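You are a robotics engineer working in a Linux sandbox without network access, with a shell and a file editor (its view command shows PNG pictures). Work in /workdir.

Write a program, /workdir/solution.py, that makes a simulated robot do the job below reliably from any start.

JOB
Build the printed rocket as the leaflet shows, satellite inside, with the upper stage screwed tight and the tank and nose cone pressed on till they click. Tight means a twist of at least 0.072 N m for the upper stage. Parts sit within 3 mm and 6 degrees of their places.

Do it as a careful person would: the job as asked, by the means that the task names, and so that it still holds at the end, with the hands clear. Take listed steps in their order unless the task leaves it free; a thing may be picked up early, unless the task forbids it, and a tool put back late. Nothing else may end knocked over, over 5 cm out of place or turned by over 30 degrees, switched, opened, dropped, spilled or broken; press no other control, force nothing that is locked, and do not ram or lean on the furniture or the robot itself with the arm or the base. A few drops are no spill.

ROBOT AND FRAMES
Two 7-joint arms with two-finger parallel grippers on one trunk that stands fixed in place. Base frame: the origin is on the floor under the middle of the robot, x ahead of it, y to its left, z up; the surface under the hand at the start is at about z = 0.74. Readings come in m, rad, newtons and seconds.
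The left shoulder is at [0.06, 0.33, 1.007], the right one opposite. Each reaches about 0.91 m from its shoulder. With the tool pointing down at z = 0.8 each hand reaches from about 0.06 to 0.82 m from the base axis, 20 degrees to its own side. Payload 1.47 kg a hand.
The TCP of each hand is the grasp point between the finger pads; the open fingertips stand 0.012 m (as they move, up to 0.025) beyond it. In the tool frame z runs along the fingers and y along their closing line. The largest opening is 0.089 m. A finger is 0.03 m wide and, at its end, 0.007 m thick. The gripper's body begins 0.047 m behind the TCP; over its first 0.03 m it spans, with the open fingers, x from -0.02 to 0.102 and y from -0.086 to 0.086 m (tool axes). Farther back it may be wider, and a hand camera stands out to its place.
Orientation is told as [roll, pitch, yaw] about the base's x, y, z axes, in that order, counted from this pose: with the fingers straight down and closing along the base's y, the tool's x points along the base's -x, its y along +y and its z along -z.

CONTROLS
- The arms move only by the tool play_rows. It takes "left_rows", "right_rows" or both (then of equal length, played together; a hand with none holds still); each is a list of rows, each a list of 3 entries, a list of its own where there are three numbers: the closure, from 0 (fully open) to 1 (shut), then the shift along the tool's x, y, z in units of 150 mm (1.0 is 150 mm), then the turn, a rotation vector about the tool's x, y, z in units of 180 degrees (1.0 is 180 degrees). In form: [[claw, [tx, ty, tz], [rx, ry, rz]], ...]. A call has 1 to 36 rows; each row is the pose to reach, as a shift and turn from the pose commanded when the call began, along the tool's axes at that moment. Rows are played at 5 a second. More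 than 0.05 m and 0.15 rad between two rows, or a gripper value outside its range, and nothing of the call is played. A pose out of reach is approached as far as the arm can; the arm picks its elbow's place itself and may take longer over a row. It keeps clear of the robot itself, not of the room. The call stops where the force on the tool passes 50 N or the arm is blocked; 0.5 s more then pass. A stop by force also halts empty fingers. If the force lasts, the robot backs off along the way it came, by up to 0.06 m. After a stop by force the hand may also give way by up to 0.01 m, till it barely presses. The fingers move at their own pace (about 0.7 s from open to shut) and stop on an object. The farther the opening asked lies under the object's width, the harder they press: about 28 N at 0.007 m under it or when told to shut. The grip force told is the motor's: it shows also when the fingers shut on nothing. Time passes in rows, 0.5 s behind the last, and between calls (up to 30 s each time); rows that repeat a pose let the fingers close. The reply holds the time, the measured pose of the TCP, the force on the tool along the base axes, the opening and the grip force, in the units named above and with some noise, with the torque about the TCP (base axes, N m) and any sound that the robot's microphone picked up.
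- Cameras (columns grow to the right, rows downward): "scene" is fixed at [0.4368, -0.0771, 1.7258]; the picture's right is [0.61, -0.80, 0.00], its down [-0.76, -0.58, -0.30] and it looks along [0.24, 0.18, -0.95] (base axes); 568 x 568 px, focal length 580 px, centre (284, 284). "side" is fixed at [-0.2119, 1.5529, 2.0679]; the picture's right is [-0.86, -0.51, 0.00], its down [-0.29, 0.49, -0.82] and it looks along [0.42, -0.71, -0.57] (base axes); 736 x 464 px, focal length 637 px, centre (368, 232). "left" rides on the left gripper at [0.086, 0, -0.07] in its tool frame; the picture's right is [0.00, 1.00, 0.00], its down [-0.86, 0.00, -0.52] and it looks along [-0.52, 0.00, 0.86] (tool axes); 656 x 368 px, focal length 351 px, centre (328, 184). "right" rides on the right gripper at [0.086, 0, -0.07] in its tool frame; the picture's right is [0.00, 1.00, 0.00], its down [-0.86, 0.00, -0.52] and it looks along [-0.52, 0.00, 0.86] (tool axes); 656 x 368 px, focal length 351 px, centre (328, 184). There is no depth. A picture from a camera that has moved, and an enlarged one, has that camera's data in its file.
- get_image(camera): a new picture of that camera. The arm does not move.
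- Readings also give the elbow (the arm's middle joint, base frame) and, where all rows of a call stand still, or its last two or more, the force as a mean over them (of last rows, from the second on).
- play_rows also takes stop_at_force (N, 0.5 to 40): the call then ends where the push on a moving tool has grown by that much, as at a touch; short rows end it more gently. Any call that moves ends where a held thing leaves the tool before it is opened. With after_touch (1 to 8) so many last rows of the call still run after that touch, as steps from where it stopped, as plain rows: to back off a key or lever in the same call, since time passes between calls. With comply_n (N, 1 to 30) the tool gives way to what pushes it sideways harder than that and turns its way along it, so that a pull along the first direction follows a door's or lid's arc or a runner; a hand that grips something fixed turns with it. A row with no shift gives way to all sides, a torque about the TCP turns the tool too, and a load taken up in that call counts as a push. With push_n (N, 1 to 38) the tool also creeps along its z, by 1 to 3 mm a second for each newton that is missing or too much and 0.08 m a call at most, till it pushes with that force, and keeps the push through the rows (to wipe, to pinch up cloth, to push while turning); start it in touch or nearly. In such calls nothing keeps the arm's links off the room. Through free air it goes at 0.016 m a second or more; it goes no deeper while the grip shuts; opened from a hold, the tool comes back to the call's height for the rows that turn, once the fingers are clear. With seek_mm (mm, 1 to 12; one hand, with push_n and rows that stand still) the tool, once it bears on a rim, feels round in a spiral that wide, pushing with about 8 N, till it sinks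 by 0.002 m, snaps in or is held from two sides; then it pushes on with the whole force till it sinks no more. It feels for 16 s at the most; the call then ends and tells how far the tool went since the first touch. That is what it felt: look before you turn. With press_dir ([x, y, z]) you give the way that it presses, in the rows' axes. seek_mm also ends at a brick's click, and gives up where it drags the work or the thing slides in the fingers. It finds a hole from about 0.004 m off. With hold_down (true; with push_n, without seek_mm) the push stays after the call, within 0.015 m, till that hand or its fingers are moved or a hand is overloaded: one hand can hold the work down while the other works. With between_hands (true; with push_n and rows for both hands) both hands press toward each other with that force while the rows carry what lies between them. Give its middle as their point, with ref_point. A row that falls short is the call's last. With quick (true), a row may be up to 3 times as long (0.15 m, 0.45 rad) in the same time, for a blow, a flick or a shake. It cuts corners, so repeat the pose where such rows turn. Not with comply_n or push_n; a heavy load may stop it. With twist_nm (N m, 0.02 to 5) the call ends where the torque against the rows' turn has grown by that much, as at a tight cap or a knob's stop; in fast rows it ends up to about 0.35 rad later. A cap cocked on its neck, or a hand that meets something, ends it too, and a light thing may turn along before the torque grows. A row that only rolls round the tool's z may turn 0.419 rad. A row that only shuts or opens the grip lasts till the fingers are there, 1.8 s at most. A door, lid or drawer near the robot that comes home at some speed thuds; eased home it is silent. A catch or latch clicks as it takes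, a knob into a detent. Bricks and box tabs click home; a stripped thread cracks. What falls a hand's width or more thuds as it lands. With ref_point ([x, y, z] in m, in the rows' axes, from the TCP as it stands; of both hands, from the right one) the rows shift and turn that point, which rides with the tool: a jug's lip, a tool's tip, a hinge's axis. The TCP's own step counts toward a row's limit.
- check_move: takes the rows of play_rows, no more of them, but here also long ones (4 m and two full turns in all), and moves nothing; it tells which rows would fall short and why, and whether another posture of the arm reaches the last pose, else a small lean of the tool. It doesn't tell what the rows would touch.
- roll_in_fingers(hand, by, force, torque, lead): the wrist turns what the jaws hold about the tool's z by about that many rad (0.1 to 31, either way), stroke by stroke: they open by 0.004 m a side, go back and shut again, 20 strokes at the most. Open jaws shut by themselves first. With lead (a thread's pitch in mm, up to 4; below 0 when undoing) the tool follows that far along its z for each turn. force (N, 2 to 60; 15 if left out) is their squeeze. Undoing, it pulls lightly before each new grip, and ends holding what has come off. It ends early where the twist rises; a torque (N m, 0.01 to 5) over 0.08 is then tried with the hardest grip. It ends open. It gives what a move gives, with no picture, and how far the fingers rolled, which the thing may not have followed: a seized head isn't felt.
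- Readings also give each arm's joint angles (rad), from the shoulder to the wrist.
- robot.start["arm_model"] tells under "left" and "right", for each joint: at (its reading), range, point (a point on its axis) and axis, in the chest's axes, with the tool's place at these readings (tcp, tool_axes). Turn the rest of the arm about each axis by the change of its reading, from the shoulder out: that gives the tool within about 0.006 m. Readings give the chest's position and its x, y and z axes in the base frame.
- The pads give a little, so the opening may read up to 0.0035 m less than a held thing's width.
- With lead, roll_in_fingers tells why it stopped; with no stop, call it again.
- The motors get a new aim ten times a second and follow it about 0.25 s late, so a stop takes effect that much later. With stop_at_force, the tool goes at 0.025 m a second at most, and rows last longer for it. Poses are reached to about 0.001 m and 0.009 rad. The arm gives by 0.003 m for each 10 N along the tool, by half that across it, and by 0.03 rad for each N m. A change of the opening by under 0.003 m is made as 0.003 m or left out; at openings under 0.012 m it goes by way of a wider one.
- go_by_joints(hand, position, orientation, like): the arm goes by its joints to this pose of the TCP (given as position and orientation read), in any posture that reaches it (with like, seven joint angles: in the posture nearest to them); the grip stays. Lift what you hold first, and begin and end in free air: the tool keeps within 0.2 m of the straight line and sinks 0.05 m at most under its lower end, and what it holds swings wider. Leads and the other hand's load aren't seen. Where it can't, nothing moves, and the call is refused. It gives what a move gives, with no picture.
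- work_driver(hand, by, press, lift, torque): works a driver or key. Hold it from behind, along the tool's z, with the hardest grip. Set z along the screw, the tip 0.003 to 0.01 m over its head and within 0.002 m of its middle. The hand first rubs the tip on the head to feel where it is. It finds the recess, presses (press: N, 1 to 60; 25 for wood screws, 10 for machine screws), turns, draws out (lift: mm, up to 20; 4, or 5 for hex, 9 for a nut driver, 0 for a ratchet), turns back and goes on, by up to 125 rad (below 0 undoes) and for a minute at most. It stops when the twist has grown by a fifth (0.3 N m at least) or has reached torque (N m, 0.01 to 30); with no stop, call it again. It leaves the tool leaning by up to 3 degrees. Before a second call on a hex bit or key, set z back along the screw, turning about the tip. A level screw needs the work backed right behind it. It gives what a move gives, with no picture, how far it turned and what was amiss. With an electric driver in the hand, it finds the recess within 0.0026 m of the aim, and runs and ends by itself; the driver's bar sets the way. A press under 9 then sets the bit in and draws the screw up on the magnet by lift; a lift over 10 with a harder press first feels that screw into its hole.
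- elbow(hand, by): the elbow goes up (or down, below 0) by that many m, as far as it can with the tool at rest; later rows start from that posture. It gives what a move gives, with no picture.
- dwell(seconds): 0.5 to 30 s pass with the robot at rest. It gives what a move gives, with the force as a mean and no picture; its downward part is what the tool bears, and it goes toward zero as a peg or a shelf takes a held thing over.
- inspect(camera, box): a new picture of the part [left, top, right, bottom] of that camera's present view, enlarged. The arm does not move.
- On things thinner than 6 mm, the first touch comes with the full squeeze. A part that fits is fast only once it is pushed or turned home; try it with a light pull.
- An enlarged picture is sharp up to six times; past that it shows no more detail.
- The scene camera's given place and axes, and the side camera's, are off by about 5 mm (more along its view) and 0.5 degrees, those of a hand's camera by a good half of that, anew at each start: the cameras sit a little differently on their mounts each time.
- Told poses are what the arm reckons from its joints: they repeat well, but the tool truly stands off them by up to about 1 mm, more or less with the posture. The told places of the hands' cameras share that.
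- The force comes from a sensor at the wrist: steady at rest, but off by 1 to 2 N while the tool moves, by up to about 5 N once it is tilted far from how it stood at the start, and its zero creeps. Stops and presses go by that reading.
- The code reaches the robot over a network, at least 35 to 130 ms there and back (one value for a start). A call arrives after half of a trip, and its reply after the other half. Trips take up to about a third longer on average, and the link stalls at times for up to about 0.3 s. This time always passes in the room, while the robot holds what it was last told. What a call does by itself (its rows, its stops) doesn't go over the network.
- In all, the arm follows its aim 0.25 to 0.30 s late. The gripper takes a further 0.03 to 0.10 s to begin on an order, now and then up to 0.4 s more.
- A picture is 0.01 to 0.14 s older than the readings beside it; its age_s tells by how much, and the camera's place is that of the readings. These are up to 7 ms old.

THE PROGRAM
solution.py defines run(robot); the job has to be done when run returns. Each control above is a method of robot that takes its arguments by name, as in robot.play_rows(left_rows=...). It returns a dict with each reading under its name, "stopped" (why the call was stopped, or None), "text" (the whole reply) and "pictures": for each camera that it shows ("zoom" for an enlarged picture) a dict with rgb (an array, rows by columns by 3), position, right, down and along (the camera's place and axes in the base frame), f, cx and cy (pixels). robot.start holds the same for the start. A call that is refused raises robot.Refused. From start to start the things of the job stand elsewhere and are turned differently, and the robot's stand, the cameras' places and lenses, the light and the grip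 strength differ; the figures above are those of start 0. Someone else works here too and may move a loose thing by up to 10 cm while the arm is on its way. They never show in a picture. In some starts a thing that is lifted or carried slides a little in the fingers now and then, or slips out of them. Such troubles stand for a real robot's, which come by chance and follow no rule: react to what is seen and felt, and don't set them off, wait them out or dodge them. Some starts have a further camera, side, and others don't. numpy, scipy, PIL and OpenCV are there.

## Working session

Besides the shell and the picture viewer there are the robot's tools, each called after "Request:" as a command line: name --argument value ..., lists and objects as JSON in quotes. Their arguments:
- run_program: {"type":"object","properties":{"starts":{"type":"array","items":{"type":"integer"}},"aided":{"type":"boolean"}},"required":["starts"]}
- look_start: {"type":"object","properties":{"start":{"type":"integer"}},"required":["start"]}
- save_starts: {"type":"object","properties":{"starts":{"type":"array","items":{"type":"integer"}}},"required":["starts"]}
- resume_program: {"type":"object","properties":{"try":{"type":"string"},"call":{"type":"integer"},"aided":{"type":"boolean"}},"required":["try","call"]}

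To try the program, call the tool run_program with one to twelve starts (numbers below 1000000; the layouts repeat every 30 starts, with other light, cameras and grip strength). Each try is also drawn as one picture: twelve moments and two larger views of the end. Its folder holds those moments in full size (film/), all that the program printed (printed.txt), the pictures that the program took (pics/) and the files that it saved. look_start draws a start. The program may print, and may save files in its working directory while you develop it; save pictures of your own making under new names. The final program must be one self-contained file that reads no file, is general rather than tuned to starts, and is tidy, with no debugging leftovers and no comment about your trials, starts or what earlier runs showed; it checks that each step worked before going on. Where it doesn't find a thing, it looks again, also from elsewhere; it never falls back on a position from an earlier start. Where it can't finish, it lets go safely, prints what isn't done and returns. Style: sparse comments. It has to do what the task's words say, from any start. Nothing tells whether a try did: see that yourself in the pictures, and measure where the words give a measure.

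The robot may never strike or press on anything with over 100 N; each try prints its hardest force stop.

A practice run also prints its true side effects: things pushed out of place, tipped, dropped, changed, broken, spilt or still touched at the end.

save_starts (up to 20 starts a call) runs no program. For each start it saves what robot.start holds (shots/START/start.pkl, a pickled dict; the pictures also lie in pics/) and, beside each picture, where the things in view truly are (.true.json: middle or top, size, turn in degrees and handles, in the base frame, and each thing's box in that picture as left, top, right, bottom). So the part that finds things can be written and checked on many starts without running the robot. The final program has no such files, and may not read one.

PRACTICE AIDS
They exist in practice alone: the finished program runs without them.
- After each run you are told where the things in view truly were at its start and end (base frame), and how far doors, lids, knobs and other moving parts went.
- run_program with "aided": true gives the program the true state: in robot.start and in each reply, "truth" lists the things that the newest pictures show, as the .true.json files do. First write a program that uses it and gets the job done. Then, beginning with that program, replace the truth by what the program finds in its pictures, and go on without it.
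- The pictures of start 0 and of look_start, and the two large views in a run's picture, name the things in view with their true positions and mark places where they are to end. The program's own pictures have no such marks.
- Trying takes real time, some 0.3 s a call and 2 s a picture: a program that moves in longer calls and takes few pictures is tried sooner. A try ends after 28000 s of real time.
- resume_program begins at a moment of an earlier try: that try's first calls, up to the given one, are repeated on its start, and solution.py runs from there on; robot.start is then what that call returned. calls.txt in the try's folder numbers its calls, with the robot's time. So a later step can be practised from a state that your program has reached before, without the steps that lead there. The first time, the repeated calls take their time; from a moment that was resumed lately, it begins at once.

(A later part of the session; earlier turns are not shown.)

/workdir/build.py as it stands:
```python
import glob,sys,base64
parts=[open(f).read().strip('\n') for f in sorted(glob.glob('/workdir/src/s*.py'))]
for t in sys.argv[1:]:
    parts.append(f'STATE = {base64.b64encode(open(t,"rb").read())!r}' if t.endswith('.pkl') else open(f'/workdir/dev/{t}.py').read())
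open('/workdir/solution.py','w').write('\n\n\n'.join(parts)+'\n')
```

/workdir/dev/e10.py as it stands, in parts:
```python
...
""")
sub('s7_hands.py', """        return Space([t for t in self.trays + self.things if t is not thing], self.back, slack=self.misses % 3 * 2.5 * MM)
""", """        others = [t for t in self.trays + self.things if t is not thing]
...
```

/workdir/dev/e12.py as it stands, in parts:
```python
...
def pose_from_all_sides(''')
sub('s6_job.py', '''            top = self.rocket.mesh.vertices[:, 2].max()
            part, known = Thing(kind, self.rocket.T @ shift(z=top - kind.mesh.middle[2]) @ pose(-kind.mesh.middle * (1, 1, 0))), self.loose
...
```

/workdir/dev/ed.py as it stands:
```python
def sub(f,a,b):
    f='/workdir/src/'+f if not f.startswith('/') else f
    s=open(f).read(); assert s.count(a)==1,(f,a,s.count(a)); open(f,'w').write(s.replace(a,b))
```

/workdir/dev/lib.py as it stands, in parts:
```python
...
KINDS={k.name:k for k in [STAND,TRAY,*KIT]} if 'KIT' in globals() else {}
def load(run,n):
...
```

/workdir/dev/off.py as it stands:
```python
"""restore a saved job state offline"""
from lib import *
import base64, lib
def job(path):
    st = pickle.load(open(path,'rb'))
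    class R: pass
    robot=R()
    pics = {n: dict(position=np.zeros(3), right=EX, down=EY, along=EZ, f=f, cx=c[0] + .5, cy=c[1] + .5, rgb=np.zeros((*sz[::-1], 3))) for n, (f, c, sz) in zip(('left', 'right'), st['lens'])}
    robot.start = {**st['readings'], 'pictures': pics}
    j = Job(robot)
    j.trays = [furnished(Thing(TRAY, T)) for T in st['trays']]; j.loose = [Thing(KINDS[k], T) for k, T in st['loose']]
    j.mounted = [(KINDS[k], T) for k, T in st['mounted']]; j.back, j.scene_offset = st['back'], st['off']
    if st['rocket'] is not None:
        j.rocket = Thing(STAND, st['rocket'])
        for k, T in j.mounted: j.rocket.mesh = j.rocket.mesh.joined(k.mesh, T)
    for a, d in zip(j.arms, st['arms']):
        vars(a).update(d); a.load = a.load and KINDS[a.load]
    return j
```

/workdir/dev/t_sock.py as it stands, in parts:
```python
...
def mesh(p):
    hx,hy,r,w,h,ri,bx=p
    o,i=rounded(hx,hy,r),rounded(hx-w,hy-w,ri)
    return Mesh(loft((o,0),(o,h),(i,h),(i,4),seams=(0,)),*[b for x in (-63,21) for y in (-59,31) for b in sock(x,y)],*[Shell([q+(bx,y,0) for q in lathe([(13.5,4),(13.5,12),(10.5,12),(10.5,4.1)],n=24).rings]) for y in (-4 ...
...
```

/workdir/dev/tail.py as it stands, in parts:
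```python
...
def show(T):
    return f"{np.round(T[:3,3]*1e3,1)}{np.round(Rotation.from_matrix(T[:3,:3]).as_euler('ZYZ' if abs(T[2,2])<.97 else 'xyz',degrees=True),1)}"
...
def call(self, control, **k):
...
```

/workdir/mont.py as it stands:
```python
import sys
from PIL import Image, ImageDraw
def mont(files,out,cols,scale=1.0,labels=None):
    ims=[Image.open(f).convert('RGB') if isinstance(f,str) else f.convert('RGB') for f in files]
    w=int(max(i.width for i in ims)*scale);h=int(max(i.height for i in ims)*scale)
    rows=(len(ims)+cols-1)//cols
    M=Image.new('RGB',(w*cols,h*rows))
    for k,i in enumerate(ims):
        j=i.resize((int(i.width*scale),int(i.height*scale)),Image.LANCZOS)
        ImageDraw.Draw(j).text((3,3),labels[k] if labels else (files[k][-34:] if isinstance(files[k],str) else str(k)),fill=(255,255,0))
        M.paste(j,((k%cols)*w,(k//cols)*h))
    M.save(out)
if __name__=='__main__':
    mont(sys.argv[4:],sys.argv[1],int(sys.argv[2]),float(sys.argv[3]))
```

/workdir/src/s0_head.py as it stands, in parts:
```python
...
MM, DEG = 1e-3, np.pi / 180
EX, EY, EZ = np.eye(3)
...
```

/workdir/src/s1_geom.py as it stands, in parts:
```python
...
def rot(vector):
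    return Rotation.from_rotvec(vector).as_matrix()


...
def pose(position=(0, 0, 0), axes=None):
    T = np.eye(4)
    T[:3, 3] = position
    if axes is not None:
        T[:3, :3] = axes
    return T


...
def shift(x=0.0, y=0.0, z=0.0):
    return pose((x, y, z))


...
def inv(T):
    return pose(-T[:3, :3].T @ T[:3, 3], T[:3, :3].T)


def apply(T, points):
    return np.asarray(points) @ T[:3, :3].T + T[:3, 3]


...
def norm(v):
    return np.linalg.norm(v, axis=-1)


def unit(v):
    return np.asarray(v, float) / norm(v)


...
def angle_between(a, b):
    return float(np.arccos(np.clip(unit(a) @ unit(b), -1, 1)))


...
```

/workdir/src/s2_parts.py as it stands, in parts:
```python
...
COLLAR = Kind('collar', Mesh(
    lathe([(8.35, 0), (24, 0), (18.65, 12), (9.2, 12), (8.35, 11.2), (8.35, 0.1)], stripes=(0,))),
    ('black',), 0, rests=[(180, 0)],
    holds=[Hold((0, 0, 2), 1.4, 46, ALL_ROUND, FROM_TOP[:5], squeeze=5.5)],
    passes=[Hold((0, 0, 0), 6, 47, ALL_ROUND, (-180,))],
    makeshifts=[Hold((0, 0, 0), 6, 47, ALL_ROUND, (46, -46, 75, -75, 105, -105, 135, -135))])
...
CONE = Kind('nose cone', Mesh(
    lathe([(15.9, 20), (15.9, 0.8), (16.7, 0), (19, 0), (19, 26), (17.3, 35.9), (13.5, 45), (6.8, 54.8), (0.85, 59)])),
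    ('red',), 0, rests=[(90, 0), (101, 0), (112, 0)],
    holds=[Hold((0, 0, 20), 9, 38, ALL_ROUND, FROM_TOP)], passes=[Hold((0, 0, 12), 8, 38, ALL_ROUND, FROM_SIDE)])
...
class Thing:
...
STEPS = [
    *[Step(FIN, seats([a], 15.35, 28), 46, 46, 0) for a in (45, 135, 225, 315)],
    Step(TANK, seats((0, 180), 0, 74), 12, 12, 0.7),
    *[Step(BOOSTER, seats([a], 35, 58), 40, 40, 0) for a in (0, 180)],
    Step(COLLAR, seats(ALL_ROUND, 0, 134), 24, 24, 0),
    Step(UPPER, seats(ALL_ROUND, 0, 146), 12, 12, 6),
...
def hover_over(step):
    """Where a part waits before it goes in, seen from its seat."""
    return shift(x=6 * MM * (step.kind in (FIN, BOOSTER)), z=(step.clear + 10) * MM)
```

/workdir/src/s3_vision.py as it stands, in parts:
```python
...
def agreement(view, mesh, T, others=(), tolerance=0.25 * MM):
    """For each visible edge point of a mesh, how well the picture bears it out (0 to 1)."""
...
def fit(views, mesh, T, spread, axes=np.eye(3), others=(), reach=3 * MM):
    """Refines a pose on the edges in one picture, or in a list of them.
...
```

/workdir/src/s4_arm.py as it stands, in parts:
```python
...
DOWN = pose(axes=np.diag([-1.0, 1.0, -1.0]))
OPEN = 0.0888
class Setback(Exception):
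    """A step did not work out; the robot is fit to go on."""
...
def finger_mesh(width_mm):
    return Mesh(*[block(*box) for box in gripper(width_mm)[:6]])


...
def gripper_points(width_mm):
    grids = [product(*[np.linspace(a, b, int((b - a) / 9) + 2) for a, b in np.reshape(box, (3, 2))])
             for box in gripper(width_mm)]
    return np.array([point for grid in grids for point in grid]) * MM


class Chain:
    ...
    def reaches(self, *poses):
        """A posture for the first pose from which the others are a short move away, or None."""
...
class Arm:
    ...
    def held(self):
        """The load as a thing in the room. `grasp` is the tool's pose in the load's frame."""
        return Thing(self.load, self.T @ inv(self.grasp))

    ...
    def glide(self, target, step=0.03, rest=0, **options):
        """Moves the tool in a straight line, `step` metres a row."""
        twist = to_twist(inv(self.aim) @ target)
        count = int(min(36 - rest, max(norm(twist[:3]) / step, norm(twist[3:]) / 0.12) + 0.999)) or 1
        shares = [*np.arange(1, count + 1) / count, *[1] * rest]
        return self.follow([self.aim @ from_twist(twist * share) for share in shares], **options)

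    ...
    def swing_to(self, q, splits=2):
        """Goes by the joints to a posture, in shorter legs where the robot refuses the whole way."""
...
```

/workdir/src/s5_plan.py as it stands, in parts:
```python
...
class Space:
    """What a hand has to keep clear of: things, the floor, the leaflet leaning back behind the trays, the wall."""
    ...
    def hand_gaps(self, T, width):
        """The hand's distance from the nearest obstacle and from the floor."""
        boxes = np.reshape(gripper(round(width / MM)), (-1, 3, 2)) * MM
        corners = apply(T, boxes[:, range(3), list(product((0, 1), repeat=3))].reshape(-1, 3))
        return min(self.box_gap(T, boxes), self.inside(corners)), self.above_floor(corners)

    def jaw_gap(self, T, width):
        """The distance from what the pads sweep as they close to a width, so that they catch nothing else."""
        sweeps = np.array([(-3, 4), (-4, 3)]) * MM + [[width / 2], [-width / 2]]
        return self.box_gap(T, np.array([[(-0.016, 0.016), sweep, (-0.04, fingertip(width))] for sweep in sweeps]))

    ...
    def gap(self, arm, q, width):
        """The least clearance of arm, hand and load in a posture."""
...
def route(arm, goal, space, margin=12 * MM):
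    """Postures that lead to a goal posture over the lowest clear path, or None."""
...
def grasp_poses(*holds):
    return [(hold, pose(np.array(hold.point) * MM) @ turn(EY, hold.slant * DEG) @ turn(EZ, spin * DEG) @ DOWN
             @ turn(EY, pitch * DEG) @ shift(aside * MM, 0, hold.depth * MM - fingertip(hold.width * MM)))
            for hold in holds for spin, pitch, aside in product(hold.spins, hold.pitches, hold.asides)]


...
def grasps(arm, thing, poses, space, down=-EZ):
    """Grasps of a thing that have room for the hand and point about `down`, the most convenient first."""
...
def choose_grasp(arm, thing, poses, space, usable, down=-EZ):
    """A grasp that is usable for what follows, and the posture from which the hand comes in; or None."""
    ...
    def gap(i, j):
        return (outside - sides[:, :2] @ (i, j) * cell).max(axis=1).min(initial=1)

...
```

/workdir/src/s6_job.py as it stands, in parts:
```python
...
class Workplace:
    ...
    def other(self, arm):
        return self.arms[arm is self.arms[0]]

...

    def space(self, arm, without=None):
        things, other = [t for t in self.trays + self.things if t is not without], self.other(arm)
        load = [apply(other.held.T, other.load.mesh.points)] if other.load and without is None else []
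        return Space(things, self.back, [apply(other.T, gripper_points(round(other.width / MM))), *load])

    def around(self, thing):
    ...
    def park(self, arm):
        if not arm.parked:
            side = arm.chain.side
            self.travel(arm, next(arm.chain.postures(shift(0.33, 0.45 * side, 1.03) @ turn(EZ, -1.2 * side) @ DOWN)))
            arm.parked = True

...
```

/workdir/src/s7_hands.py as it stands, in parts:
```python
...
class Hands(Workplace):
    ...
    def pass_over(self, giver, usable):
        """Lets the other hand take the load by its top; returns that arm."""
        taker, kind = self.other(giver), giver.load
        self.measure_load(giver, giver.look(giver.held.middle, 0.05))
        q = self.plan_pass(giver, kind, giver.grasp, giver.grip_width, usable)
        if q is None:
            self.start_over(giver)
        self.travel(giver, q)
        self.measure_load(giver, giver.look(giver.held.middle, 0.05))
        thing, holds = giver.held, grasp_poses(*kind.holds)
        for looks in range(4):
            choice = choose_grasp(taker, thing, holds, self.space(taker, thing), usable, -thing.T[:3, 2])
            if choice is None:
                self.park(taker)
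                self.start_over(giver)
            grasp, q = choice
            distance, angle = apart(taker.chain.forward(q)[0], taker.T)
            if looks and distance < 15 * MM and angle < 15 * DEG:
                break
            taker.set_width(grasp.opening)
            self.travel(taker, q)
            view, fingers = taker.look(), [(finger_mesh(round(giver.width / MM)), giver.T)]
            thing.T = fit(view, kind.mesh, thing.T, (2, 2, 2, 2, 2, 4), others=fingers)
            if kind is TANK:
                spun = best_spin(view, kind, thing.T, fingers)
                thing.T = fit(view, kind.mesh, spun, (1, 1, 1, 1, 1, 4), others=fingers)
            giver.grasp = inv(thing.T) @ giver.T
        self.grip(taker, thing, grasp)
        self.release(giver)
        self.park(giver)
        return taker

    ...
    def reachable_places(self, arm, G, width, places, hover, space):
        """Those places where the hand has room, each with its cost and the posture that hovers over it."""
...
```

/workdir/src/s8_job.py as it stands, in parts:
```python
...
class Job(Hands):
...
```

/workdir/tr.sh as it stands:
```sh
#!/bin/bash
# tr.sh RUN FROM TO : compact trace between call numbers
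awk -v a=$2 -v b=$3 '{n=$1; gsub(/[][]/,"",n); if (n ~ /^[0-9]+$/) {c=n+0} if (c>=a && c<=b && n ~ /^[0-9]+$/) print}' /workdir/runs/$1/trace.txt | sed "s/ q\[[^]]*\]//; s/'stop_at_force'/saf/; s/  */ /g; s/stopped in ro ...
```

```bash
cd /workdir; ./tr.sh 044_start46 200 216 150 | grep " go_b\| play"; cd dev; cat > t_46.py <<'E'
from off import *
run='044_start46'
for s,n in ((203,206),(230,233),(248,251),(274,277),(292,295)):
    j=job(f'/workdir/runs/{run}/s{s}.pkl')
    d=pickle.load(open(f'/workdir/runs/{run}/v{n}.pkl','rb'))
    gi=[i for i,a in enumerate(d['arms']) if a[2]][0]; giver=j.arms[gi]; taker=j.other(giver)
    T,w,_,G=d['arms'][gi]
    print(giver.name, show(T@DOWN), w, show(G))
    thing=Thing(CONE,T@inv(G))
    space=Space(j.trays+j.things,j.back,[apply(T,gripper_points(round(w/MM)))])
    gs=grasps(taker,thing,grasp_poses(*CONE.holds),space,-thing.T[:3,2])
    step=STEPS[-1]; places, sp = [j.rocket.T @ seat for seat in step.seats], Space([j.rocket], 9)
    def usable(arm, G, width): return G[2, 2] < -0.7 and any(j.reachable_places(arm, G, width, places, hover_over(step), sp))
    print(len(gs))
    whole, alone = Space([*space.things, thing], space.back, space.extra), Space([thing], 9)
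    for g in gs[:8]:
        U=thing.T@g.G
        hovers = (U @ shift(z=-back) for back in np.arange(0.04, 0.11, 0.01))
        hover = next((H for H in hovers if min(*whole.hand_gaps(H, g.opening), alone.hand_gaps(H, 0)[0]) > 12 * MM), None)
        q = None if hover is None else taker.chain.reaches(hover, U, shift(z=0.025) @ U)
        print('  ',round(g.cost,1),g.opening,round(space.hand_gaps(U,g.opening)[0]*1e3,1),round(space.jaw_gap(U,.038)*1e3,1),hover is not None,q is not None and round(whole.gap(taker,q,g.opening)*1e3),usable(taker,g.G,.038))
E
python3 t_46.py 2>&1 | grep -v Gimbal
```

```text
 201 495.5 r play {saf: 5} [ 642.7 -245.8 784.2][ -0.5 -2.9 -146.8] w51.6 F[-0.1 0.5 0.7] 
 202 496.6 r play [ 642.7 -245.7 784.4][ -0.5 -2.8 -146.8] w38.0 F[-0.2 0.6 0.9] 
 203 498.9 r play {saf: 8} [ 642.4 -245.6 804.1][ -0.5 -2.8 -146.8] w38.0 F[-0.3 0.2 0.1] 
 205 504.3 r go_b [599.7 0.1 879.8][-102.5 58.8 -156.7] w38.0 F[-0.5 0. -0.3] 
 207 508.3 l play [ 329.9 450.3 1029.8][ -0. -0.1 -68.7] w51.6 F[ 0.2 0.7 -0.3] 
 208 512.1 l go_b [587.1 84. 914. ][102.6 59.4 66.9] w51.6 F[ 4. 0.9 -0.2] 
 210 516.3 l go_b [ 330.2 450.1 1030.2][ 0. -0.2 -68.9] w51.6 F[ 0.7 0.1 -0.5] 
 211 519.2 r go_b [ 441.4 -217. 802.5][-0.1 0.1 89.9] w38.0 F[-0.7 0.1 -0.2] 
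 212 522.3 r play {saf: 3} [ 441.8 -216.2 781.4][-0.2 0. 90. ] w38.0 F[-0.6 0.1 0.4] STOP 13 
 213 523.4 r play [ 441.7 -216.2 781.3][-0.2 0. 89.9] w49.6 F[-0.6 0. 0.2] 
 214 524.5 r play [ 441.9 -216.6 831.4][-0.2 0. 90. ] w49.6 F[-0.5 -0.1 -0.2] 
 215 526.5 r play [ 442. -216.5 831.2][-0.1 0. 90. ] w52.4 F[-0.5 -0.1 0. ] 
 216 527.4 r play [ 438.5 -215.6 830.2][-1.5 -0.5 89.3] w52.8 F[-0.3 0.2 0.1] 
right [599.7   0.1 879.8] [-102.53   58.8  -156.73] 0.038 [-15.03   0.22   5.45] [-0.07 66.6  -0.09]
18
   4.0 0.052 2.7 2.8 True 26 True
   4.3 0.045 2.7 2.8 True 23 True
   4.5 0.052 2.7 2.8 True 26 True
   4.8 0.045 2.7 2.8 True 23 True
   4.8 0.052 2.6 2.1 True 26 True
   5.1 0.045 2.6 2.1 True 23 True
   5.4 0.052 2.1 1.7 True 27 True
   5.4 0.052 2.1 1.7 True 27 True
right [601.1   0.3 880.3] [-104.64   55.32 -155.44] 0.0376 [ 1.64 13.75  7.89] [-99.78  74.13  -0.33]
12
   4.6 0.052 2.2 2.3 True 26 True
   4.9 0.045 2.2 2.3 True 23 True
   5.1 0.052 2.2 2.3 True 26 True
   5.4 0.045 2.2 2.3 True 23 True
   5.7 0.052 2.0 1.7 True 26 True
   5.7 0.052 2.0 1.7 True 26 True
   6.0 0.045 1.9 1.7 True 23 True
   6.0 0.045 1.9 1.7 True 23 True
right [600.7  -0.5 879.7] [-102.76   59.19 -156.41] 0.0376 [ 1.8  12.9   5.59] [-100.07   66.35   -0.18]
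18
   4.2 0.052 2.6 2.6 True 26 True
   4.4 0.045 2.6 2.6 True 23 True
   4.5 0.052 2.8 2.3 True 26 True
   4.6 0.052 2.8 2.3 True 26 True
   4.6 0.052 2.6 2.6 True 26 True
   4.8 0.045 2.8 2.3 True 23 True
   4.9 0.045 2.8 2.3 True 23 True
   4.9 0.045 2.6 2.6 True 23 True
right [600.7   0.  879.6] [-105.39   54.35 -154.91] 0.0376 [-11.19   8.77   9.56] [-40.24  77.22   0.44]
12
   4.3 0.052 2.5 2.4 True 27 True
   4.6 0.045 2.4 2.4 True 23 True
   4.7 0.052 2.5 2.4 True 27 True
   5.0 0.045 2.4 2.4 True 23 True
   5.8 0.052 1.9 1.5 True 27 True
   5.9 0.052 1.9 1.5 True 27 True
   5.9 0.052 1.9 1.7 True 27 True
   6.3 0.045 1.8 1.5 True 23 True
right [600.4  -0.2 880. ] [-102.76   59.14 -156.26] 0.038 [-10.86   8.34   6.23] [-40.13  66.61  -0.01]
16
   4.3 0.052 2.4 2.4 True 27 True
   4.6 0.045 2.4 2.4 True 23 True
   4.8 0.052 2.6 2.1 True 27 True
   4.8 0.052 2.4 2.4 True 27 True
   4.8 0.052 2.6 2.1 True 27 True
   5.0 0.045 2.6 2.1 True 23 True
   5.1 0.045 2.4 2.4 True 23 True
   5.1 0.045 2.6 2.1 True 23 True
```

```bash
cd /workdir/dev; cat > t_46.py <<'E'
from off import *
import re
for run in sorted(glob.glob('/workdir/runs/044_*')):
    for f in sorted(glob.glob(run+'/v*.pkl')):
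        d=pickle.load(open(f,'rb')); n=int(f[-7:-4])
        gi=[i for i,a in enumerate(d['arms']) if a[2]]
        if len(gi)!=1: continue
        T,w,name,G=d['arms'][gi[0]]; U=d['arms'][1-gi[0]][0]
        if norm(np.array(d['picture']['position'])-U[:3,3])>0.115 or norm(U[:3,3]-T[:3,3])>0.2: continue
        v=load(os.path.basename(run),n); v.blockers=[(finger_mesh(round(d['arms'][1-gi[0]][1]/MM)),U)]
        k=KINDS[name]; P=T@inv(G); fingers=[(finger_mesh(round(w/MM)),T)]
        Q=fit(v,k.mesh,P,(2,2,2,2,2,4),others=fingers)
        e=apply(Q,k.mesh.middle)-apply(P,k.mesh.middle)
        print(run[-2:],n,name[:4],'world',np.round(e*1e3,1),'giver',np.round(T[:3,:3].T@e*1e3,1),round(angle_between(P[:3,2],Q[:3,2])/DEG,1),round(agreement(v,k.mesh,Q,fingers).mean(),2))
E
python3 t_46.py 2>&1 | grep -v Gimbal
```

```text
42 109 tank world [ 1.1 -1.8 -0.5] giver [ 1.9 -0.8 -0.5] 0.2 0.81
42 215 nose world [ 1.2 -2.3  0.1] giver [ 1.6 -1.2 -1.8] 0.9 0.65
43 119 tank world [ 0.5 -1.3  0.1] giver [ 0.9 -0.5 -0.9] 0.6 0.72
43 260 nose world [ 0.6 -2.1  1. ] giver [ 0.7 -0.9 -2.1] 2.0 0.72
44 233 nose world [-1.5 -1.1  0.4] giver [-0.   1.3 -1.4] 1.1 0.56
45 114 tank world [0.2 0.3 0.3] giver [-0.4 -0.4  0. ] 0.1 0.73
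46 209 nose world [-0.9  0.4 -0.9] giver [0.2 1.2 0.6] 1.4 0.59
46 236 nose world [-1.2  0.7 -0.8] giver [-0.2  1.4  0.8] 1.3 0.62
46 254 nose world [-1.4  0.4 -0.7] giver [-0.   1.6  0.4] 1.5 0.56
46 280 nose world [-1.2  0.5 -0.9] giver [0.1 1.4 0.7] 1.3 0.6
46 298 nose world [-1.   0.4 -0.8] giver [0.2 1.2 0.5] 1.6 0.59
47 131 tank world [-2.3 -1.4 -0.4] giver [ 0.8  2.3 -1.2] 0.2 0.7
48 113 tank world [-1.2 -0.2 -0.3] giver [ 0.   1.2 -0.2] 0.3 0.69
48 220 nose world [-0.6 -1.4  0.1] giver [ 0.7  0.6 -1.3] 1.1 0.65
49 168 boos world [ 0.2  1.5 -0.4] giver [ 1.4  0.  -0.8] 0.5 0.66
49 244 nose world [-0.5 -1.1  0.3] giver [ 0.2  0.4 -1.1] 1.6 0.63
50 110 tank world [-1.5 -1.4 -1.1] giver [ 1.3  1.8 -0.7] 0.3 0.77
50 219 nose world [-0.5 -1.5 -0.6] giver [ 1.2  0.7 -1. ] 1.7 0.49
51 109 tank world [ 0.6  0.4 -0.1] giver [-0.1 -0.5  0.5] 0.3 0.74
51 226 nose world [ 1.1 -1.  -0.4] giver [ 1.1 -0.9 -0.5] 1.1 0.73
52 207 coll world [ 1.6 -2.8 -0.2] giver [ 1.5  0.7 -2.8] 1.4 0.56
52 272 nose world [ 0.8 -2.3  0.2] giver [ 1.4 -0.8 -1.9] 1.4 0.58
54 208 nose world [ 1.  -2.7  0.4] giver [ 1.5 -1.1 -2.3] 0.8 0.55
```

```bash
cd /workdir/dev; cat > e1.py <<'E'
from ed import sub
sub('s7_hands.py', '''            choice = choose_grasp(taker, thing, holds, self.space(taker, thing), usable, -thing.T[:3, 2])
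''', '''            hand = apply(giver.T, gripper_points(round(giver.width / MM))) + thing.middle - giver.held.middle
            space = Space(self.trays + self.things, self.back, [hand])
            choice = choose_grasp(taker, thing, holds, space, usable, -thing.T[:3, 2])
''')
sub('s7_hands.py', '''            giver.grasp = inv(thing.T) @ giver.T
''', '')
sub('s7_hands.py', '''        """Lets the other hand take the load by its top; returns that arm."""''', '''        """Lets the other hand take the load by its top, going by its own camera; returns that arm."""''')
sub('s6_job.py', '''    def space(self, arm, without=None):
        things, other = [t for t in self.trays + self.things if t is not without], self.other(arm)
        load = [apply(other.held.T, other.load.mesh.points)] if other.load and without is None else []
        return Space(things, self.back, [apply(other.T, gripper_points(round(other.width / MM))), *load])
''', '''    def space(self, arm):
        other = self.other(arm)
        hand = apply(other.T, gripper_points(round(other.width / MM)))
        load = [apply(other.held.T, other.load.mesh.points)] if other.load else []
        return Space(self.trays + self.things, self.back, [hand, *load])
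''')
E
python3 e1.py; grep -n "self.space(" ../src/*.py | cut -c1-170; cd ..; ./tr.sh 044_start51 174 216 150 | grep -v " go_b\| play"; rm v/a.png; python3 mont.py v/a.png 2 1 runs/044_start51/o176.png runs/044_start51/o208.png runs/044_start54/o152.png runs/044_start46/o217.png
```

```text
../src/s6_job.py:53:        path = route(arm, goal, self.space(arm))
../src/s6_job.py:56:            path = route(arm, goal, self.space(arm))
../src/s6_job.py:82:        space = self.space(arm)
../src/s7_hands.py:142:        held, space = arm.held, self.space(arm)
../src/s7_hands.py:255:        options = list(self.reachable_places(arm, arm.grasp, arm.grip_width, places, hover, self.space(arm)))
../src/s7_hands.py:267:        kind, space = arm.load, self.space(arm)
../src/s8_job.py:248:            if not arm.parked and self.space(arm).gap(arm, arm.joints, arm.width) < 5 * MM:
[176] refind upper stage 0.74 moved [-0.66 -0.35 -0.6 ] 2.3 [ 648.3 -245.2 743.5][ 0. -0. 2.1]
[176] refind nose cone False
[176] refind satellite 0.78 moved [-2.31 -2.23 0.41] 2.1 [ 590.3 -266.5 744.3][-0. -0.1 -5.4]
[176] grip upper stage [ 648.3 -245.2 743.5][ 0. -0. 2.1] G [ 0. 0. 38.1][180. 0. 10.] 52
[184] load upper stage 0.82 slid [-0.12 0.92 0.26] [-0.02 -0.15 -0. ]
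[184] rocket 0.82 moved [-0.3 -0.2 -0.5][-0.1 0.1 -0.3]
[185] before [-0.3 0.2 16.2][0.1 0.2 0.4]
[186] felt True [-0.2 -0.3 6. ][0.1 0.2 0.3] F [-1.2 -1.3 -0.3]
 187 477.2 r roll {'by': 15.707963267948966, 'force': 15, 'torque': 0.144, 'lead': 3} [440.2 1.2 925.3][ 0.9 0.5 -116.1] w56.2 F[-0.5 0. 0.5] the twis
[189] rocket 0.79 moved [-0.1 -0.1 0.7][ 0.2 0. -3.9]
[193] refind satellite 0.79 moved [0.07 0.81 0.63] 6.1 [ 590.4 -265.7 745. ][ 0. -0. -11.5]
[193] refind nose cone False
[193] grip satellite [ 590.4 -265.7 745. ][ 0. -0. -11.5] G [ 0. 0. 38.][180. 0. 10.] 30
[200] load satellite 0.78 slid [ 0.13 0.66 -0.18] [0.41 1.88 0. ]
[200] rocket 0.74 moved [ 0.2 -0.1 0. ][-0.1 -0.2 -0.1]
[201] before [ 0.4 -0.8 12.2][0.1 0. 0. ]
[202] felt True [ 0.3 -0.4 1.2][0.1 0. 0. ] F [-0.6 0.2 1.1]
[205] rocket 0.70 moved [-0.2 0.2 -0.2][ 0. 0. -0.]
[208] refind nose cone False
```

View /workdir/v/a.png

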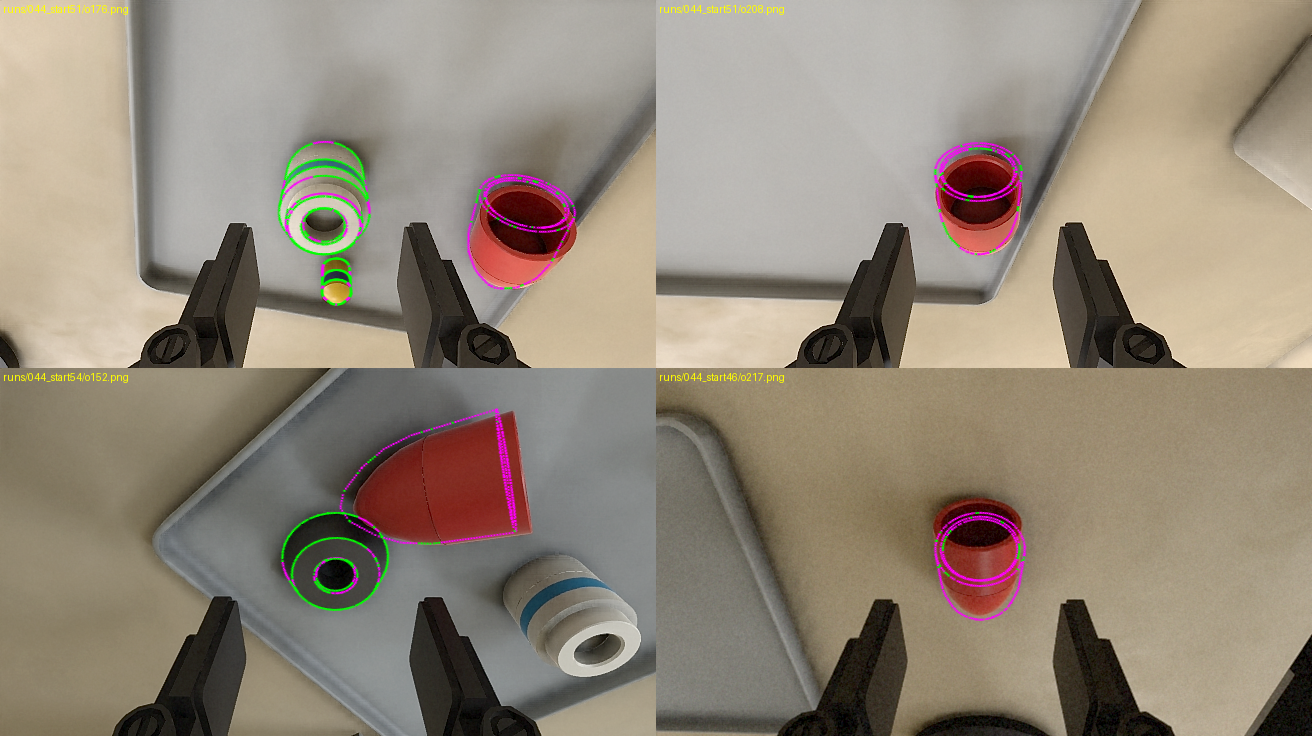

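```bash
cd /workdir; cat dev/xq.py
```

```text
# stress: lets go of some parts over or beside the rocket
_carry = Job.carry
def carry(self, arm, places, hover):
    if 'rng' not in _D:
        _D['rng'] = np.random.default_rng(int(abs(arm.robot.start['left_position'][0]) * 1e4) + SEED)
        _D['drop'] = list(_D['rng'].choice(DROPS, NDROP, replace=False))
        log('will drop', _D['drop'])
    rng = _D['rng']
    place = _carry(self, arm, places, hover)
    if arm.load.name in _D['drop'] and norm(place[:2, 3] - self.rocket.T[:2, 3]) < 0.05 and arm.load is not STAND and (arm.load is not FIN or rng.random() < 0.5):
        _D['drop'].remove(arm.load.name)
        off = rot(EZ * rng.uniform(-1.2, 1.2)) @ unit((np.array([0.65, 0.25 * arm.chain.side, 0]) - self.rocket.middle) * (1, 1, 0)) * rng.choice([0.004, 0.008, 0.015, 0.022, 0.03, 0.04, 0.05, 0.07])
        arm.glide(pose(off + EZ * rng.uniform(0, 0.01)) @ arm.aim)
        log('DROP', arm.load.name, f'{norm(off)*1e3:.0f}', show(arm.held.T))
        d = arm.T[:3, :3].T @ np.r_[rng.normal(0, 0.004, 2), 0.006] / 0.15
        arm.claw = 1 - (arm.width + 0.012) / OPEN; arm.load = None
        arm.call('play_rows', **{f'{arm.name}_rows': [[arm.claw, list(d * i), [0, 0, 0]] for i in (1, 2, 3)]}); arm.aim = arm.T
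        raise Setback('dropped on purpose')
    return place
Job.carry = carry
_mount2 = Job.mount
def mount(self, step):
    if 'rng' in _D and not self.attempt and _D['rng'].random() < 0.0:
        top = EZ * self.rocket.mesh.vertices[:, 2].max()
        log('PHANTOM TEST', step.kind.name, self.see_all_round(Thing(step.kind, self.rocket.T @ pose(top - step.kind.mesh.middle))))
    return _mount2(self, step)
Job.mount = mount
TRIES = 9
SEED, NDROP, DROPS = 4, 4, ['collar', 'collar', 'collar', 'fin', 'booster']
```

```bash
cd /workdir; cat > dev/xc.py <<'E'
# stress: lets go of the collar several times, on the way or near the rocket
_carry = Job.carry
def carry(self, arm, places, hover):
    if 'rng' not in _D:
        _D['rng'] = np.random.default_rng(int(abs(arm.robot.start['left_position'][0]) * 1e4) + SEED)
        _D['left'] = NDROP
    rng = _D['rng']
    if not (arm.load is COLLAR and _D['left'] and norm(places[0][:2, 3] - self.rocket.T[:2, 3]) < 0.05 and arm.T[2, 2] < -0.85):
        return _carry(self, arm, places, hover)
    _D['left'] -= 1
    if rng.random() < 0.35:
        _carry(self, arm, places, hover)
        f = rng.choice([0.002, 0.005, 0.008, 0.015, 0.022, 0.03, 0.04, 0.05])
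        off = rot(EZ * rng.uniform(-1.2, 1.2)) @ unit((np.array([0.65, 0.25 * arm.chain.side, 0]) - self.rocket.middle) * (1, 1, 0)) * f
        arm.glide(pose(off + EZ * rng.uniform(0, 0.01)) @ arm.aim)
    else:
        self.park(self.other(arm))
        options = list(self.reachable_places(arm, arm.grasp, arm.grip_width, places, hover, self.space(arm)))
        _, place, q = min(options, key=lambda option: option[0])
        path = [arm.joints] + route(arm, q, self.space(arm))
        k = int(np.argmax([norm(b - a) for a, b in zip(path, path[1:])]))
        for p in path[1:k + 1]: arm.swing_to(p)
        f = rng.uniform(0.02, 0.9)
        arm.swing_to(path[k] * (1 - f) + path[k + 1] * f)
    log('DROP', arm.load.name, f'{f:.3f}', show(arm.held.T))
    d = arm.T[:3, :3].T @ np.r_[rng.normal(0, 0.006, 2), 0.004] / 0.15
    arm.claw = 1 - (arm.width + 0.012) / OPEN; arm.load = None
    arm.call('play_rows', **{f'{arm.name}_rows': [[arm.claw, list(d * i), [0, 0, 0]] for i in (1, 2, 3)]}); arm.aim = arm.T
    raise Setback('dropped on purpose')
Job.carry = carry
SEED, NDROP = 1, 5
STEPS = STEPS[:8]
E
python3 build.py tail xc
```

```text
(no output)
```

Request:
run_program --starts '[130,131,132,133,134,135,136,137]' --aided true

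```text
start 130: the program ran to its end; ended at 735 s after 358 calls; force stops 0; side effects: none; picture: runs/045_start130/film.png
truly, at the start (base frame, m): rocket stand middle [0.594, 0.05, 0.783], turned -91.0 degrees; rocket fin middle [0.578, 0.311, 0.766], turned -90.0 degrees; rocket fin middle [0.662, 0.311, 0.766], turned -90.0 degrees; rocket fin middle [0.578, 0.221, 0.766], turned -90.0 degrees; rocket fin middle [0.662, 0.221, 0.766], turned -90.0 degrees; rocket booster middle [0.715, 0.315, 0.785], turned 0.0 degrees; rocket booster middle [0.715, 0.225, 0.785], turned 0.0 degrees; rocket collar middle [0.671, -0.21, 0.75], turned -89.0 degrees; model satellite middle [0.52, -0.165, 0.756], turned -89.0 degrees; fuel tank middle [0.665, -0.114, 0.786], turned -84.0 degrees; upper stage middle [0.582, -0.152, 0.764], turned -2.0 degrees; nose cone middle [0.567, -0.214, 0.762], turned 32.0 degrees; rocket section tray middle [0.604, -0.163, 0.747], turned -89.0 degrees; fin tray middle [0.64, 0.27, 0.748], turned -90.0 degrees
truly, at the end (base frame, m): rocket stand middle [0.39, 0.001, 0.783], turned -134.0 degrees; rocket fin middle [0.391, -0.038, 0.79], turned -88.0 degrees; rocket fin middle [0.428, 0.001, 0.79], turned 1.0 degrees; rocket fin middle [0.388, 0.039, 0.79], turned 94.0 degrees; rocket fin middle [0.351, -0.001, 0.79], turned -178.0 degrees; rocket booster middle [0.369, -0.021, 0.839], turned -135.0 degrees; rocket booster middle [0.41, 0.022, 0.839], turned 46.0 degrees; rocket collar middle [0.39, 0.001, 0.88], turned 20.0 degrees; model satellite middle [0.52, -0.165, 0.756], turned -89.0 degrees; fuel tank middle [0.39, 0.001, 0.856], turned 46.0 degrees; upper stage middle [0.582, -0.152, 0.764],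 turned -2.0 degrees; nose cone middle [0.567, -0.214, 0.762], turned 32.0 degrees
Setback: dropped on purpose.
Setback: cannot see how the collar sits in the fingers.
Setback: the collar slipped out of the fingers.
Setback: dropped on purpose.
Setback: dropped on purpose.
Setback: dropped on purpose.
Setback: dropped on purpose.
Setback: missed the collar.
Setback: the collar slipped out of the fingers.
The rocket is built.

start 131: the program ran to its end; ended at 580 s after 271 calls; force stops 0; side effects: none; picture: runs/045_start131/film.png
truly, at the start (base frame, m): rocket stand middle [0.573, 0.005, 0.783], turned 135.0 degrees; rocket fin middle [0.563, 0.267, 0.766], turned -90.0 degrees; rocket fin middle [0.647, 0.267, 0.766], turned -90.0 degrees; rocket fin middle [0.563, 0.177, 0.766], turned -90.0 degrees; rocket fin middle [0.647, 0.177, 0.766], turned -90.0 degrees; rocket booster middle [0.7, 0.27, 0.785], turned 0.0 degrees; rocket booster middle [0.7, 0.18, 0.785], turned 0.0 degrees; rocket collar middle [0.66, -0.233, 0.75], turned -10.0 degrees; model satellite middle [0.541, -0.215, 0.756], turned -90.0 degrees; fuel tank middle [0.667, -0.158, 0.768], turned 12.0 degrees; upper stage middle [0.605, -0.163, 0.764], turned -90.0 degrees; nose cone middle [0.572, -0.261, 0.762], turned -158.0 degrees; fin tray middle [0.625, 0.225, 0.748], turned -90.0 degrees; rocket section tray middle [0.625, -0.215, 0.747], turned -90.0 degrees
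truly, at the end (base frame, m): rocket stand middle [0.392, 0.0, 0.783], turned 45.0 degrees; rocket fin middle [0.392, 0.038, 0.79], turned 90.0 degrees; rocket fin middle [0.353, 0.0, 0.79], turned -180.0 degrees; rocket fin middle [0.392, -0.039, 0.79], turned -90.0 degrees; rocket fin middle [0.43, 0.001, 0.79], turned 4.0 degrees; rocket booster middle [0.413, 0.021, 0.839], turned 45.0 degrees; rocket booster middle [0.37, -0.021, 0.839], turned -135.0 degrees; rocket collar middle [0.392, 0.0, 0.88], turned 23.0 degrees; model satellite middle [0.541, -0.215, 0.756], turned -90.0 degrees; fuel tank middle [0.392, 0.0, 0.856], turned -135.0 degrees; upper stage middle [0.607, -0.164, 0.764], turned -91.0 degrees; nose cone middle [0.572, -0.261, 0.762], turned -159.0 degrees
Setback: the collar slipped out of the fingers.
Setback: the collar slipped out of the fingers.
Setback: dropped on purpose.
Setback: the collar slipped out of the fingers.
Setback: dropped on purpose.
The rocket is built.

start 132: the program ran to its end; ended at 444 s after 223 calls; force stops 0; side effects: none; picture: runs/045_start132/film.png
truly, at the start (base frame, m): rocket stand middle [0.554, -0.044, 0.783], turned 137.0 degrees; rocket fin middle [0.567, 0.222, 0.766], turned -91.0 degrees; rocket fin middle [0.651, 0.221, 0.766], turned -91.0 degrees; rocket fin middle [0.566, 0.132, 0.766], turned -91.0 degrees; rocket fin middle [0.65, 0.131, 0.766], turned -91.0 degrees; rocket booster middle [0.704, 0.224, 0.785], turned -1.0 degrees; rocket booster middle [0.703, 0.134, 0.785], turned -1.0 degrees; rocket collar middle [0.691, -0.313, 0.75], turned -90.0 degrees; model satellite middle [0.541, -0.265, 0.756], turned -90.0 degrees; fuel tank middle [0.673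, -0.229, 0.768], turned -177.0 degrees; upper stage middle [0.613, -0.245, 0.764], turned 11.0 degrees; nose cone middle [0.641, -0.351, 0.762], turned 5.0 degrees; fin tray middle [0.628, 0.18, 0.748], turned -91.0 degrees; rocket section tray middle [0.625, -0.265, 0.747], turned -90.0 degrees
truly, at the end (base frame, m): rocket stand middle [0.401, -0.002, 0.783], turned -134.0 degrees; rocket fin middle [0.362, -0.003, 0.79], turned -179.0 degrees; rocket fin middle [0.439, 0.001, 0.79], turned 6.0 degrees; rocket fin middle [0.4, 0.037, 0.79], turned 91.0 degrees; rocket fin middle [0.401, -0.041, 0.79], turned -89.0 degrees; rocket booster middle [0.38, -0.023, 0.839], turned -134.0 degrees; rocket booster middle [0.421, 0.02, 0.839], turned 46.0 degrees; rocket collar middle [0.401, -0.002, 0.88], turned -82.0 degrees; model satellite middle [0.541, -0.265, 0.756], turned -90.0 degrees; fuel tank middle [0.401, -0.002, 0.856], turned -134.0 degrees; upper stage middle [0.613, -0.245, 0.764], turned 11.0 degrees; nose cone middle [0.641, -0.351, 0.762], turned 5.0 degrees
Setback: dropped on purpose.
Setback: dropped on purpose.
The rocket is built.

start 133: the program ran to its end; ended at 482 s after 234 calls; force stops 0; side effects: none; picture: runs/045_start133/film.png
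truly, at the start (base frame, m): rocket stand middle [0.552, -0.056, 0.783], turned -10.0 degrees; rocket fin middle [0.563, 0.217, 0.766], turned -90.0 degrees; rocket fin middle [0.647, 0.217, 0.766], turned -90.0 degrees; rocket fin middle [0.563, 0.127, 0.766], turned -90.0 degrees; rocket fin middle [0.647, 0.127, 0.766], turned -90.0 degrees; rocket booster middle [0.7, 0.22, 0.785], turned 0.0 degrees; rocket booster middle [0.7, 0.13, 0.785], turned 0.0 degrees; rocket collar middle [0.691, -0.313, 0.75], turned -90.0 degrees; model satellite middle [0.541, -0.265, 0.756], turned -90.0 degrees; fuel tank middle [0.675, -0.232, 0.768], turned 78.0 degrees; upper stage middle [0.605, -0.213, 0.764], turned -90.0 degrees; nose cone middle [0.551, -0.331, 0.762], turned -173.0 degrees
truly, at the end (base frame, m): rocket stand middle [0.393, -0.001, 0.783], turned 45.0 degrees; rocket fin middle [0.354, -0.001, 0.79], turned 180.0 degrees; rocket fin middle [0.431, -0.001, 0.79], turned 0.0 degrees; rocket fin middle [0.393, 0.038, 0.79], turned 90.0 degrees; rocket fin middle [0.392, -0.04, 0.79], turned -90.0 degrees; rocket booster middle [0.371, -0.022, 0.839], turned -136.0 degrees; rocket booster middle [0.414, 0.02, 0.839], turned 45.0 degrees; rocket collar middle [0.393, -0.001, 0.88], turned 39.0 degrees; model satellite middle [0.541, -0.265, 0.756], turned -90.0 degrees; fuel tank middle [0.393, -0.001, 0.856], turned -135.0 degrees; upper stage middle [0.605, -0.213, 0.764], turned -90.0 degrees; nose cone middle [0.551, -0.331, 0.762], turned -174.0 degrees
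Setback: the stand is no longer where it was.
Setback: dropped on purpose.
The rocket is built.

start 134: the program ran to its end; ended at 574 s after 282 calls; force stops 0; side effects: none; picture: runs/045_start134/film.png
truly, at the start (base frame, m): rocket stand middle [0.651, 0.062, 0.783], turned -60.0 degrees; rocket fin middle [0.563, 0.317, 0.766], turned -90.0 degrees; rocket fin middle [0.647, 0.317, 0.766], turned -90.0 degrees; rocket fin middle [0.563, 0.227, 0.766], turned -90.0 degrees; rocket fin middle [0.647, 0.227, 0.766], turned -90.0 degrees; rocket booster middle [0.7, 0.32, 0.785], turned 0.0 degrees; rocket booster middle [0.7, 0.23, 0.785], turned 0.0 degrees; rocket collar middle [0.699, -0.228, 0.75], turned -132.0 degrees; model satellite middle [0.547, -0.168, 0.756], turned -87.0 degrees; fuel tank middle [0.69, -0.113, 0.786], turned -82.0 degrees; upper stage middle [0.566, -0.118, 0.764], turned 162.0 degrees; nose cone middle [0.602, -0.19, 0.762], turned -106.0 degrees; rocket section tray middle [0.631, -0.164, 0.747], turned -87.0 degrees; fin tray middle [0.625, 0.275, 0.748], turned -90.0 degrees; rocket leaflet middle [0.88, 0.055, 0.873], turned -90.0 degrees
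truly, at the end (base frame, m): rocket stand middle [0.398, 0.0, 0.783], turned -134.0 degrees; rocket fin middle [0.4, -0.038, 0.79], turned -87.0 degrees; rocket fin middle [0.437, 0.001, 0.79], turned 1.0 degrees; rocket fin middle [0.398, 0.039, 0.79], turned 91.0 degrees; rocket fin middle [0.359, 0.0, 0.79], turned -179.0 degrees; rocket booster middle [0.376, -0.02, 0.839], turned -139.0 degrees; rocket booster middle [0.419, 0.022, 0.839], turned 46.0 degrees; rocket collar middle [0.398, 0.0, 0.88], turned -159.0 degrees; model satellite middle [0.547, -0.168, 0.756], turned -87.0 degrees; fuel tank middle [0.398, 0.0, 0.856], turned 46.0 degrees; upper stage middle [0.566, -0.118, 0.764], turned 162.0 degrees; nose cone middle [0.602, -0.19, 0.762], turned -107.0 degrees; fin tray middle [0.624, 0.275, 0.748], turned -90.0 degrees
Setback: the stand is no longer where it was.
Setback: dropped on purpose.
Setback: dropped on purpose.
Setback: dropped on purpose.
Setback: dropped on purpose.
Setback: dropped on purpose.
The rocket is built.

start 135: the program ran to its end; ended at 758 s after 313 calls; force stops 0; side effects: none; picture: runs/045_start135/film.png
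truly, at the start (base frame, m): rocket stand middle [0.56, -0.041, 0.783], turned 163.0 degrees; rocket fin middle [0.563, 0.217, 0.766], turned -90.0 degrees; rocket fin middle [0.647, 0.217, 0.766], turned -90.0 degrees; rocket fin middle [0.563, 0.127, 0.766], turned -90.0 degrees; rocket fin middle [0.647, 0.127, 0.766], turned -90.0 degrees; rocket booster middle [0.7, 0.22, 0.785], turned 0.0 degrees; rocket booster middle [0.7, 0.13, 0.785], turned 0.0 degrees; rocket collar middle [0.691, -0.313, 0.75], turned -90.0 degrees; model satellite middle [0.541, -0.265, 0.756], turned -90.0 degrees; fuel tank middle [0.67, -0.237, 0.768], turned -156.0 degrees; upper stage middle [0.554, -0.212, 0.764], turned 73.0 degrees; nose cone middle [0.605, -0.317, 0.773], turned -90.0 degrees; fin tray middle [0.625, 0.175, 0.748], turned -90.0 degrees; rocket section tray middle [0.625, -0.265, 0.747], turned -90.0 degrees
truly, at the end (base frame, m): rocket stand middle [0.367, -0.014, 0.783], turned -124.0 degrees; rocket fin middle [0.329, -0.021, 0.79], turned -169.0 degrees; rocket fin middle [0.405, -0.007, 0.79], turned 11.0 degrees; rocket fin middle [0.359, 0.024, 0.79], turned 101.0 degrees; rocket fin middle [0.374, -0.052, 0.79], turned -79.0 degrees; rocket booster middle [0.35, -0.039, 0.839], turned -124.0 degrees; rocket booster middle [0.384, 0.011, 0.839], turned 56.0 degrees; rocket collar middle [0.741, -0.127, 0.746], turned -35.0 degrees; model satellite middle [0.541, -0.265, 0.756], turned -90.0 degrees; fuel tank middle [0.367, -0.014, 0.856], turned -124.0 degrees; upper stage middle [0.554, -0.212, 0.764], turned 73.0 degrees; nose cone middle [0.605, -0.317, 0.773], turned -90.0 degrees
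Setback: the booster slipped out of the fingers.
Setback: dropped on purpose.
Setback: the collar slipped out of the fingers.
Setback: found no way to take the collar.
Setback: found no way to take the collar.
Setback: found no way to take the collar.
Setback: found no way to take the collar.
Setback: found no way to take the collar.
Setback: found no way to take the collar.
Setback: found no way to take the collar.
Setback: found no way to take the collar.
Setback: found no way to take the collar.
Setback: found no way to take the collar.
Not done: collar.

start 136: the program ran to its end; ended at 446 s after 206 calls; force stops 0; side effects: none; picture: runs/045_start136/film.png
truly, at the start (base frame, m): rocket stand middle [0.688, 0.032, 0.783], turned -92.0 degrees; rocket fin middle [0.613, 0.317, 0.766], turned -90.0 degrees; rocket fin middle [0.697, 0.317, 0.766], turned -90.0 degrees; rocket fin middle [0.613, 0.227, 0.766], turned -90.0 degrees; rocket fin middle [0.697, 0.227, 0.766], turned -90.0 degrees; rocket booster middle [0.75, 0.32, 0.785], turned 0.0 degrees; rocket booster middle [0.75, 0.23, 0.785], turned 0.0 degrees; rocket collar middle [0.741, -0.213, 0.75], turned -90.0 degrees; model satellite middle [0.591, -0.165, 0.756], turned -90.0 degrees; fuel tank middle [0.737, -0.117, 0.786], turned -85.0 degrees; upper stage middle [0.674, -0.133, 0.764], turned -113.0 degrees; nose cone middle [0.63, -0.252, 0.762], turned 177.0 degrees; rocket section tray middle [0.675, -0.165, 0.747], turned -90.0 degrees; fin tray middle [0.675, 0.275, 0.748], turned -90.0 degrees
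truly, at the end (base frame, m): rocket stand middle [0.44, 0.001, 0.783], turned -132.0 degrees; rocket fin middle [0.438, 0.04, 0.79], turned 93.0 degrees; rocket fin middle [0.402, -0.001, 0.79], turned -177.0 degrees; rocket fin middle [0.443, -0.038, 0.79], turned -87.0 degrees; rocket fin middle [0.479, 0.003, 0.79], turned 3.0 degrees; rocket booster middle [0.46, 0.023, 0.839], turned 48.0 degrees; rocket booster middle [0.42, -0.022, 0.839], turned -131.0 degrees; rocket collar middle [0.441, 0.001, 0.88], turned -161.0 degrees; model satellite middle [0.591, -0.165, 0.756], turned -90.0 degrees; fuel tank middle [0.44, 0.001, 0.856], turned -132.0 degrees; upper stage middle [0.674, -0.133, 0.764], turned -113.0 degrees; nose cone middle [0.63, -0.252, 0.762], turned 177.0 degrees
Setback: dropped on purpose.
The rocket is built.

start 137: the program ran to its end; ended at 426 s after 205 calls; force stops 0; side effects: none; picture: runs/045_start137/film.png
truly, at the start (base frame, m): rocket stand middle [0.575, -0.003, 0.783], turned 150.0 degrees; rocket fin middle [0.563, 0.267, 0.766], turned -90.0 degrees; rocket fin middle [0.647, 0.267, 0.766], turned -90.0 degrees; rocket fin middle [0.563, 0.177, 0.766], turned -90.0 degrees; rocket fin middle [0.647, 0.177, 0.766], turned -90.0 degrees; rocket booster middle [0.7, 0.27, 0.785], turned 0.0 degrees; rocket booster middle [0.7, 0.18, 0.785], turned 0.0 degrees; rocket collar middle [0.669, -0.262, 0.75], turned -172.0 degrees; model satellite middle [0.541, -0.215, 0.756], turned -90.0 degrees; fuel tank middle [0.677, -0.193, 0.768], turned -160.0 degrees; upper stage middle [0.605, -0.163, 0.764], turned -90.0 degrees; nose cone middle [0.605, -0.267, 0.773], turned -90.0 degrees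; fin tray middle [0.625, 0.225, 0.748], turned -90.0 degrees; rocket section tray middle [0.625, -0.215, 0.747], turned -90.0 degrees
truly, at the end (base frame, m): rocket stand middle [0.39, -0.001, 0.783], turned -135.0 degrees; rocket fin middle [0.39, -0.04, 0.79], turned -90.0 degrees; rocket fin middle [0.428, 0.0, 0.79], turned 2.0 degrees; rocket fin middle [0.39, 0.038, 0.79], turned 90.0 degrees; rocket fin middle [0.351, -0.001, 0.79], turned 180.0 degrees; rocket booster middle [0.368, -0.022, 0.839], turned -135.0 degrees; rocket booster middle [0.411, 0.02, 0.839], turned 45.0 degrees; rocket collar middle [0.39, -0.001, 0.88], turned 61.0 degrees; model satellite middle [0.541, -0.215, 0.756], turned -90.0 degrees; fuel tank middle [0.39, -0.001, 0.856], turned -135.0 degrees; upper stage middle [0.605, -0.163, 0.764], turned -90.0 degrees; nose cone middle [0.605, -0.267, 0.773], turned -90.0 degrees
Setback: dropped on purpose.
The rocket is built.
```

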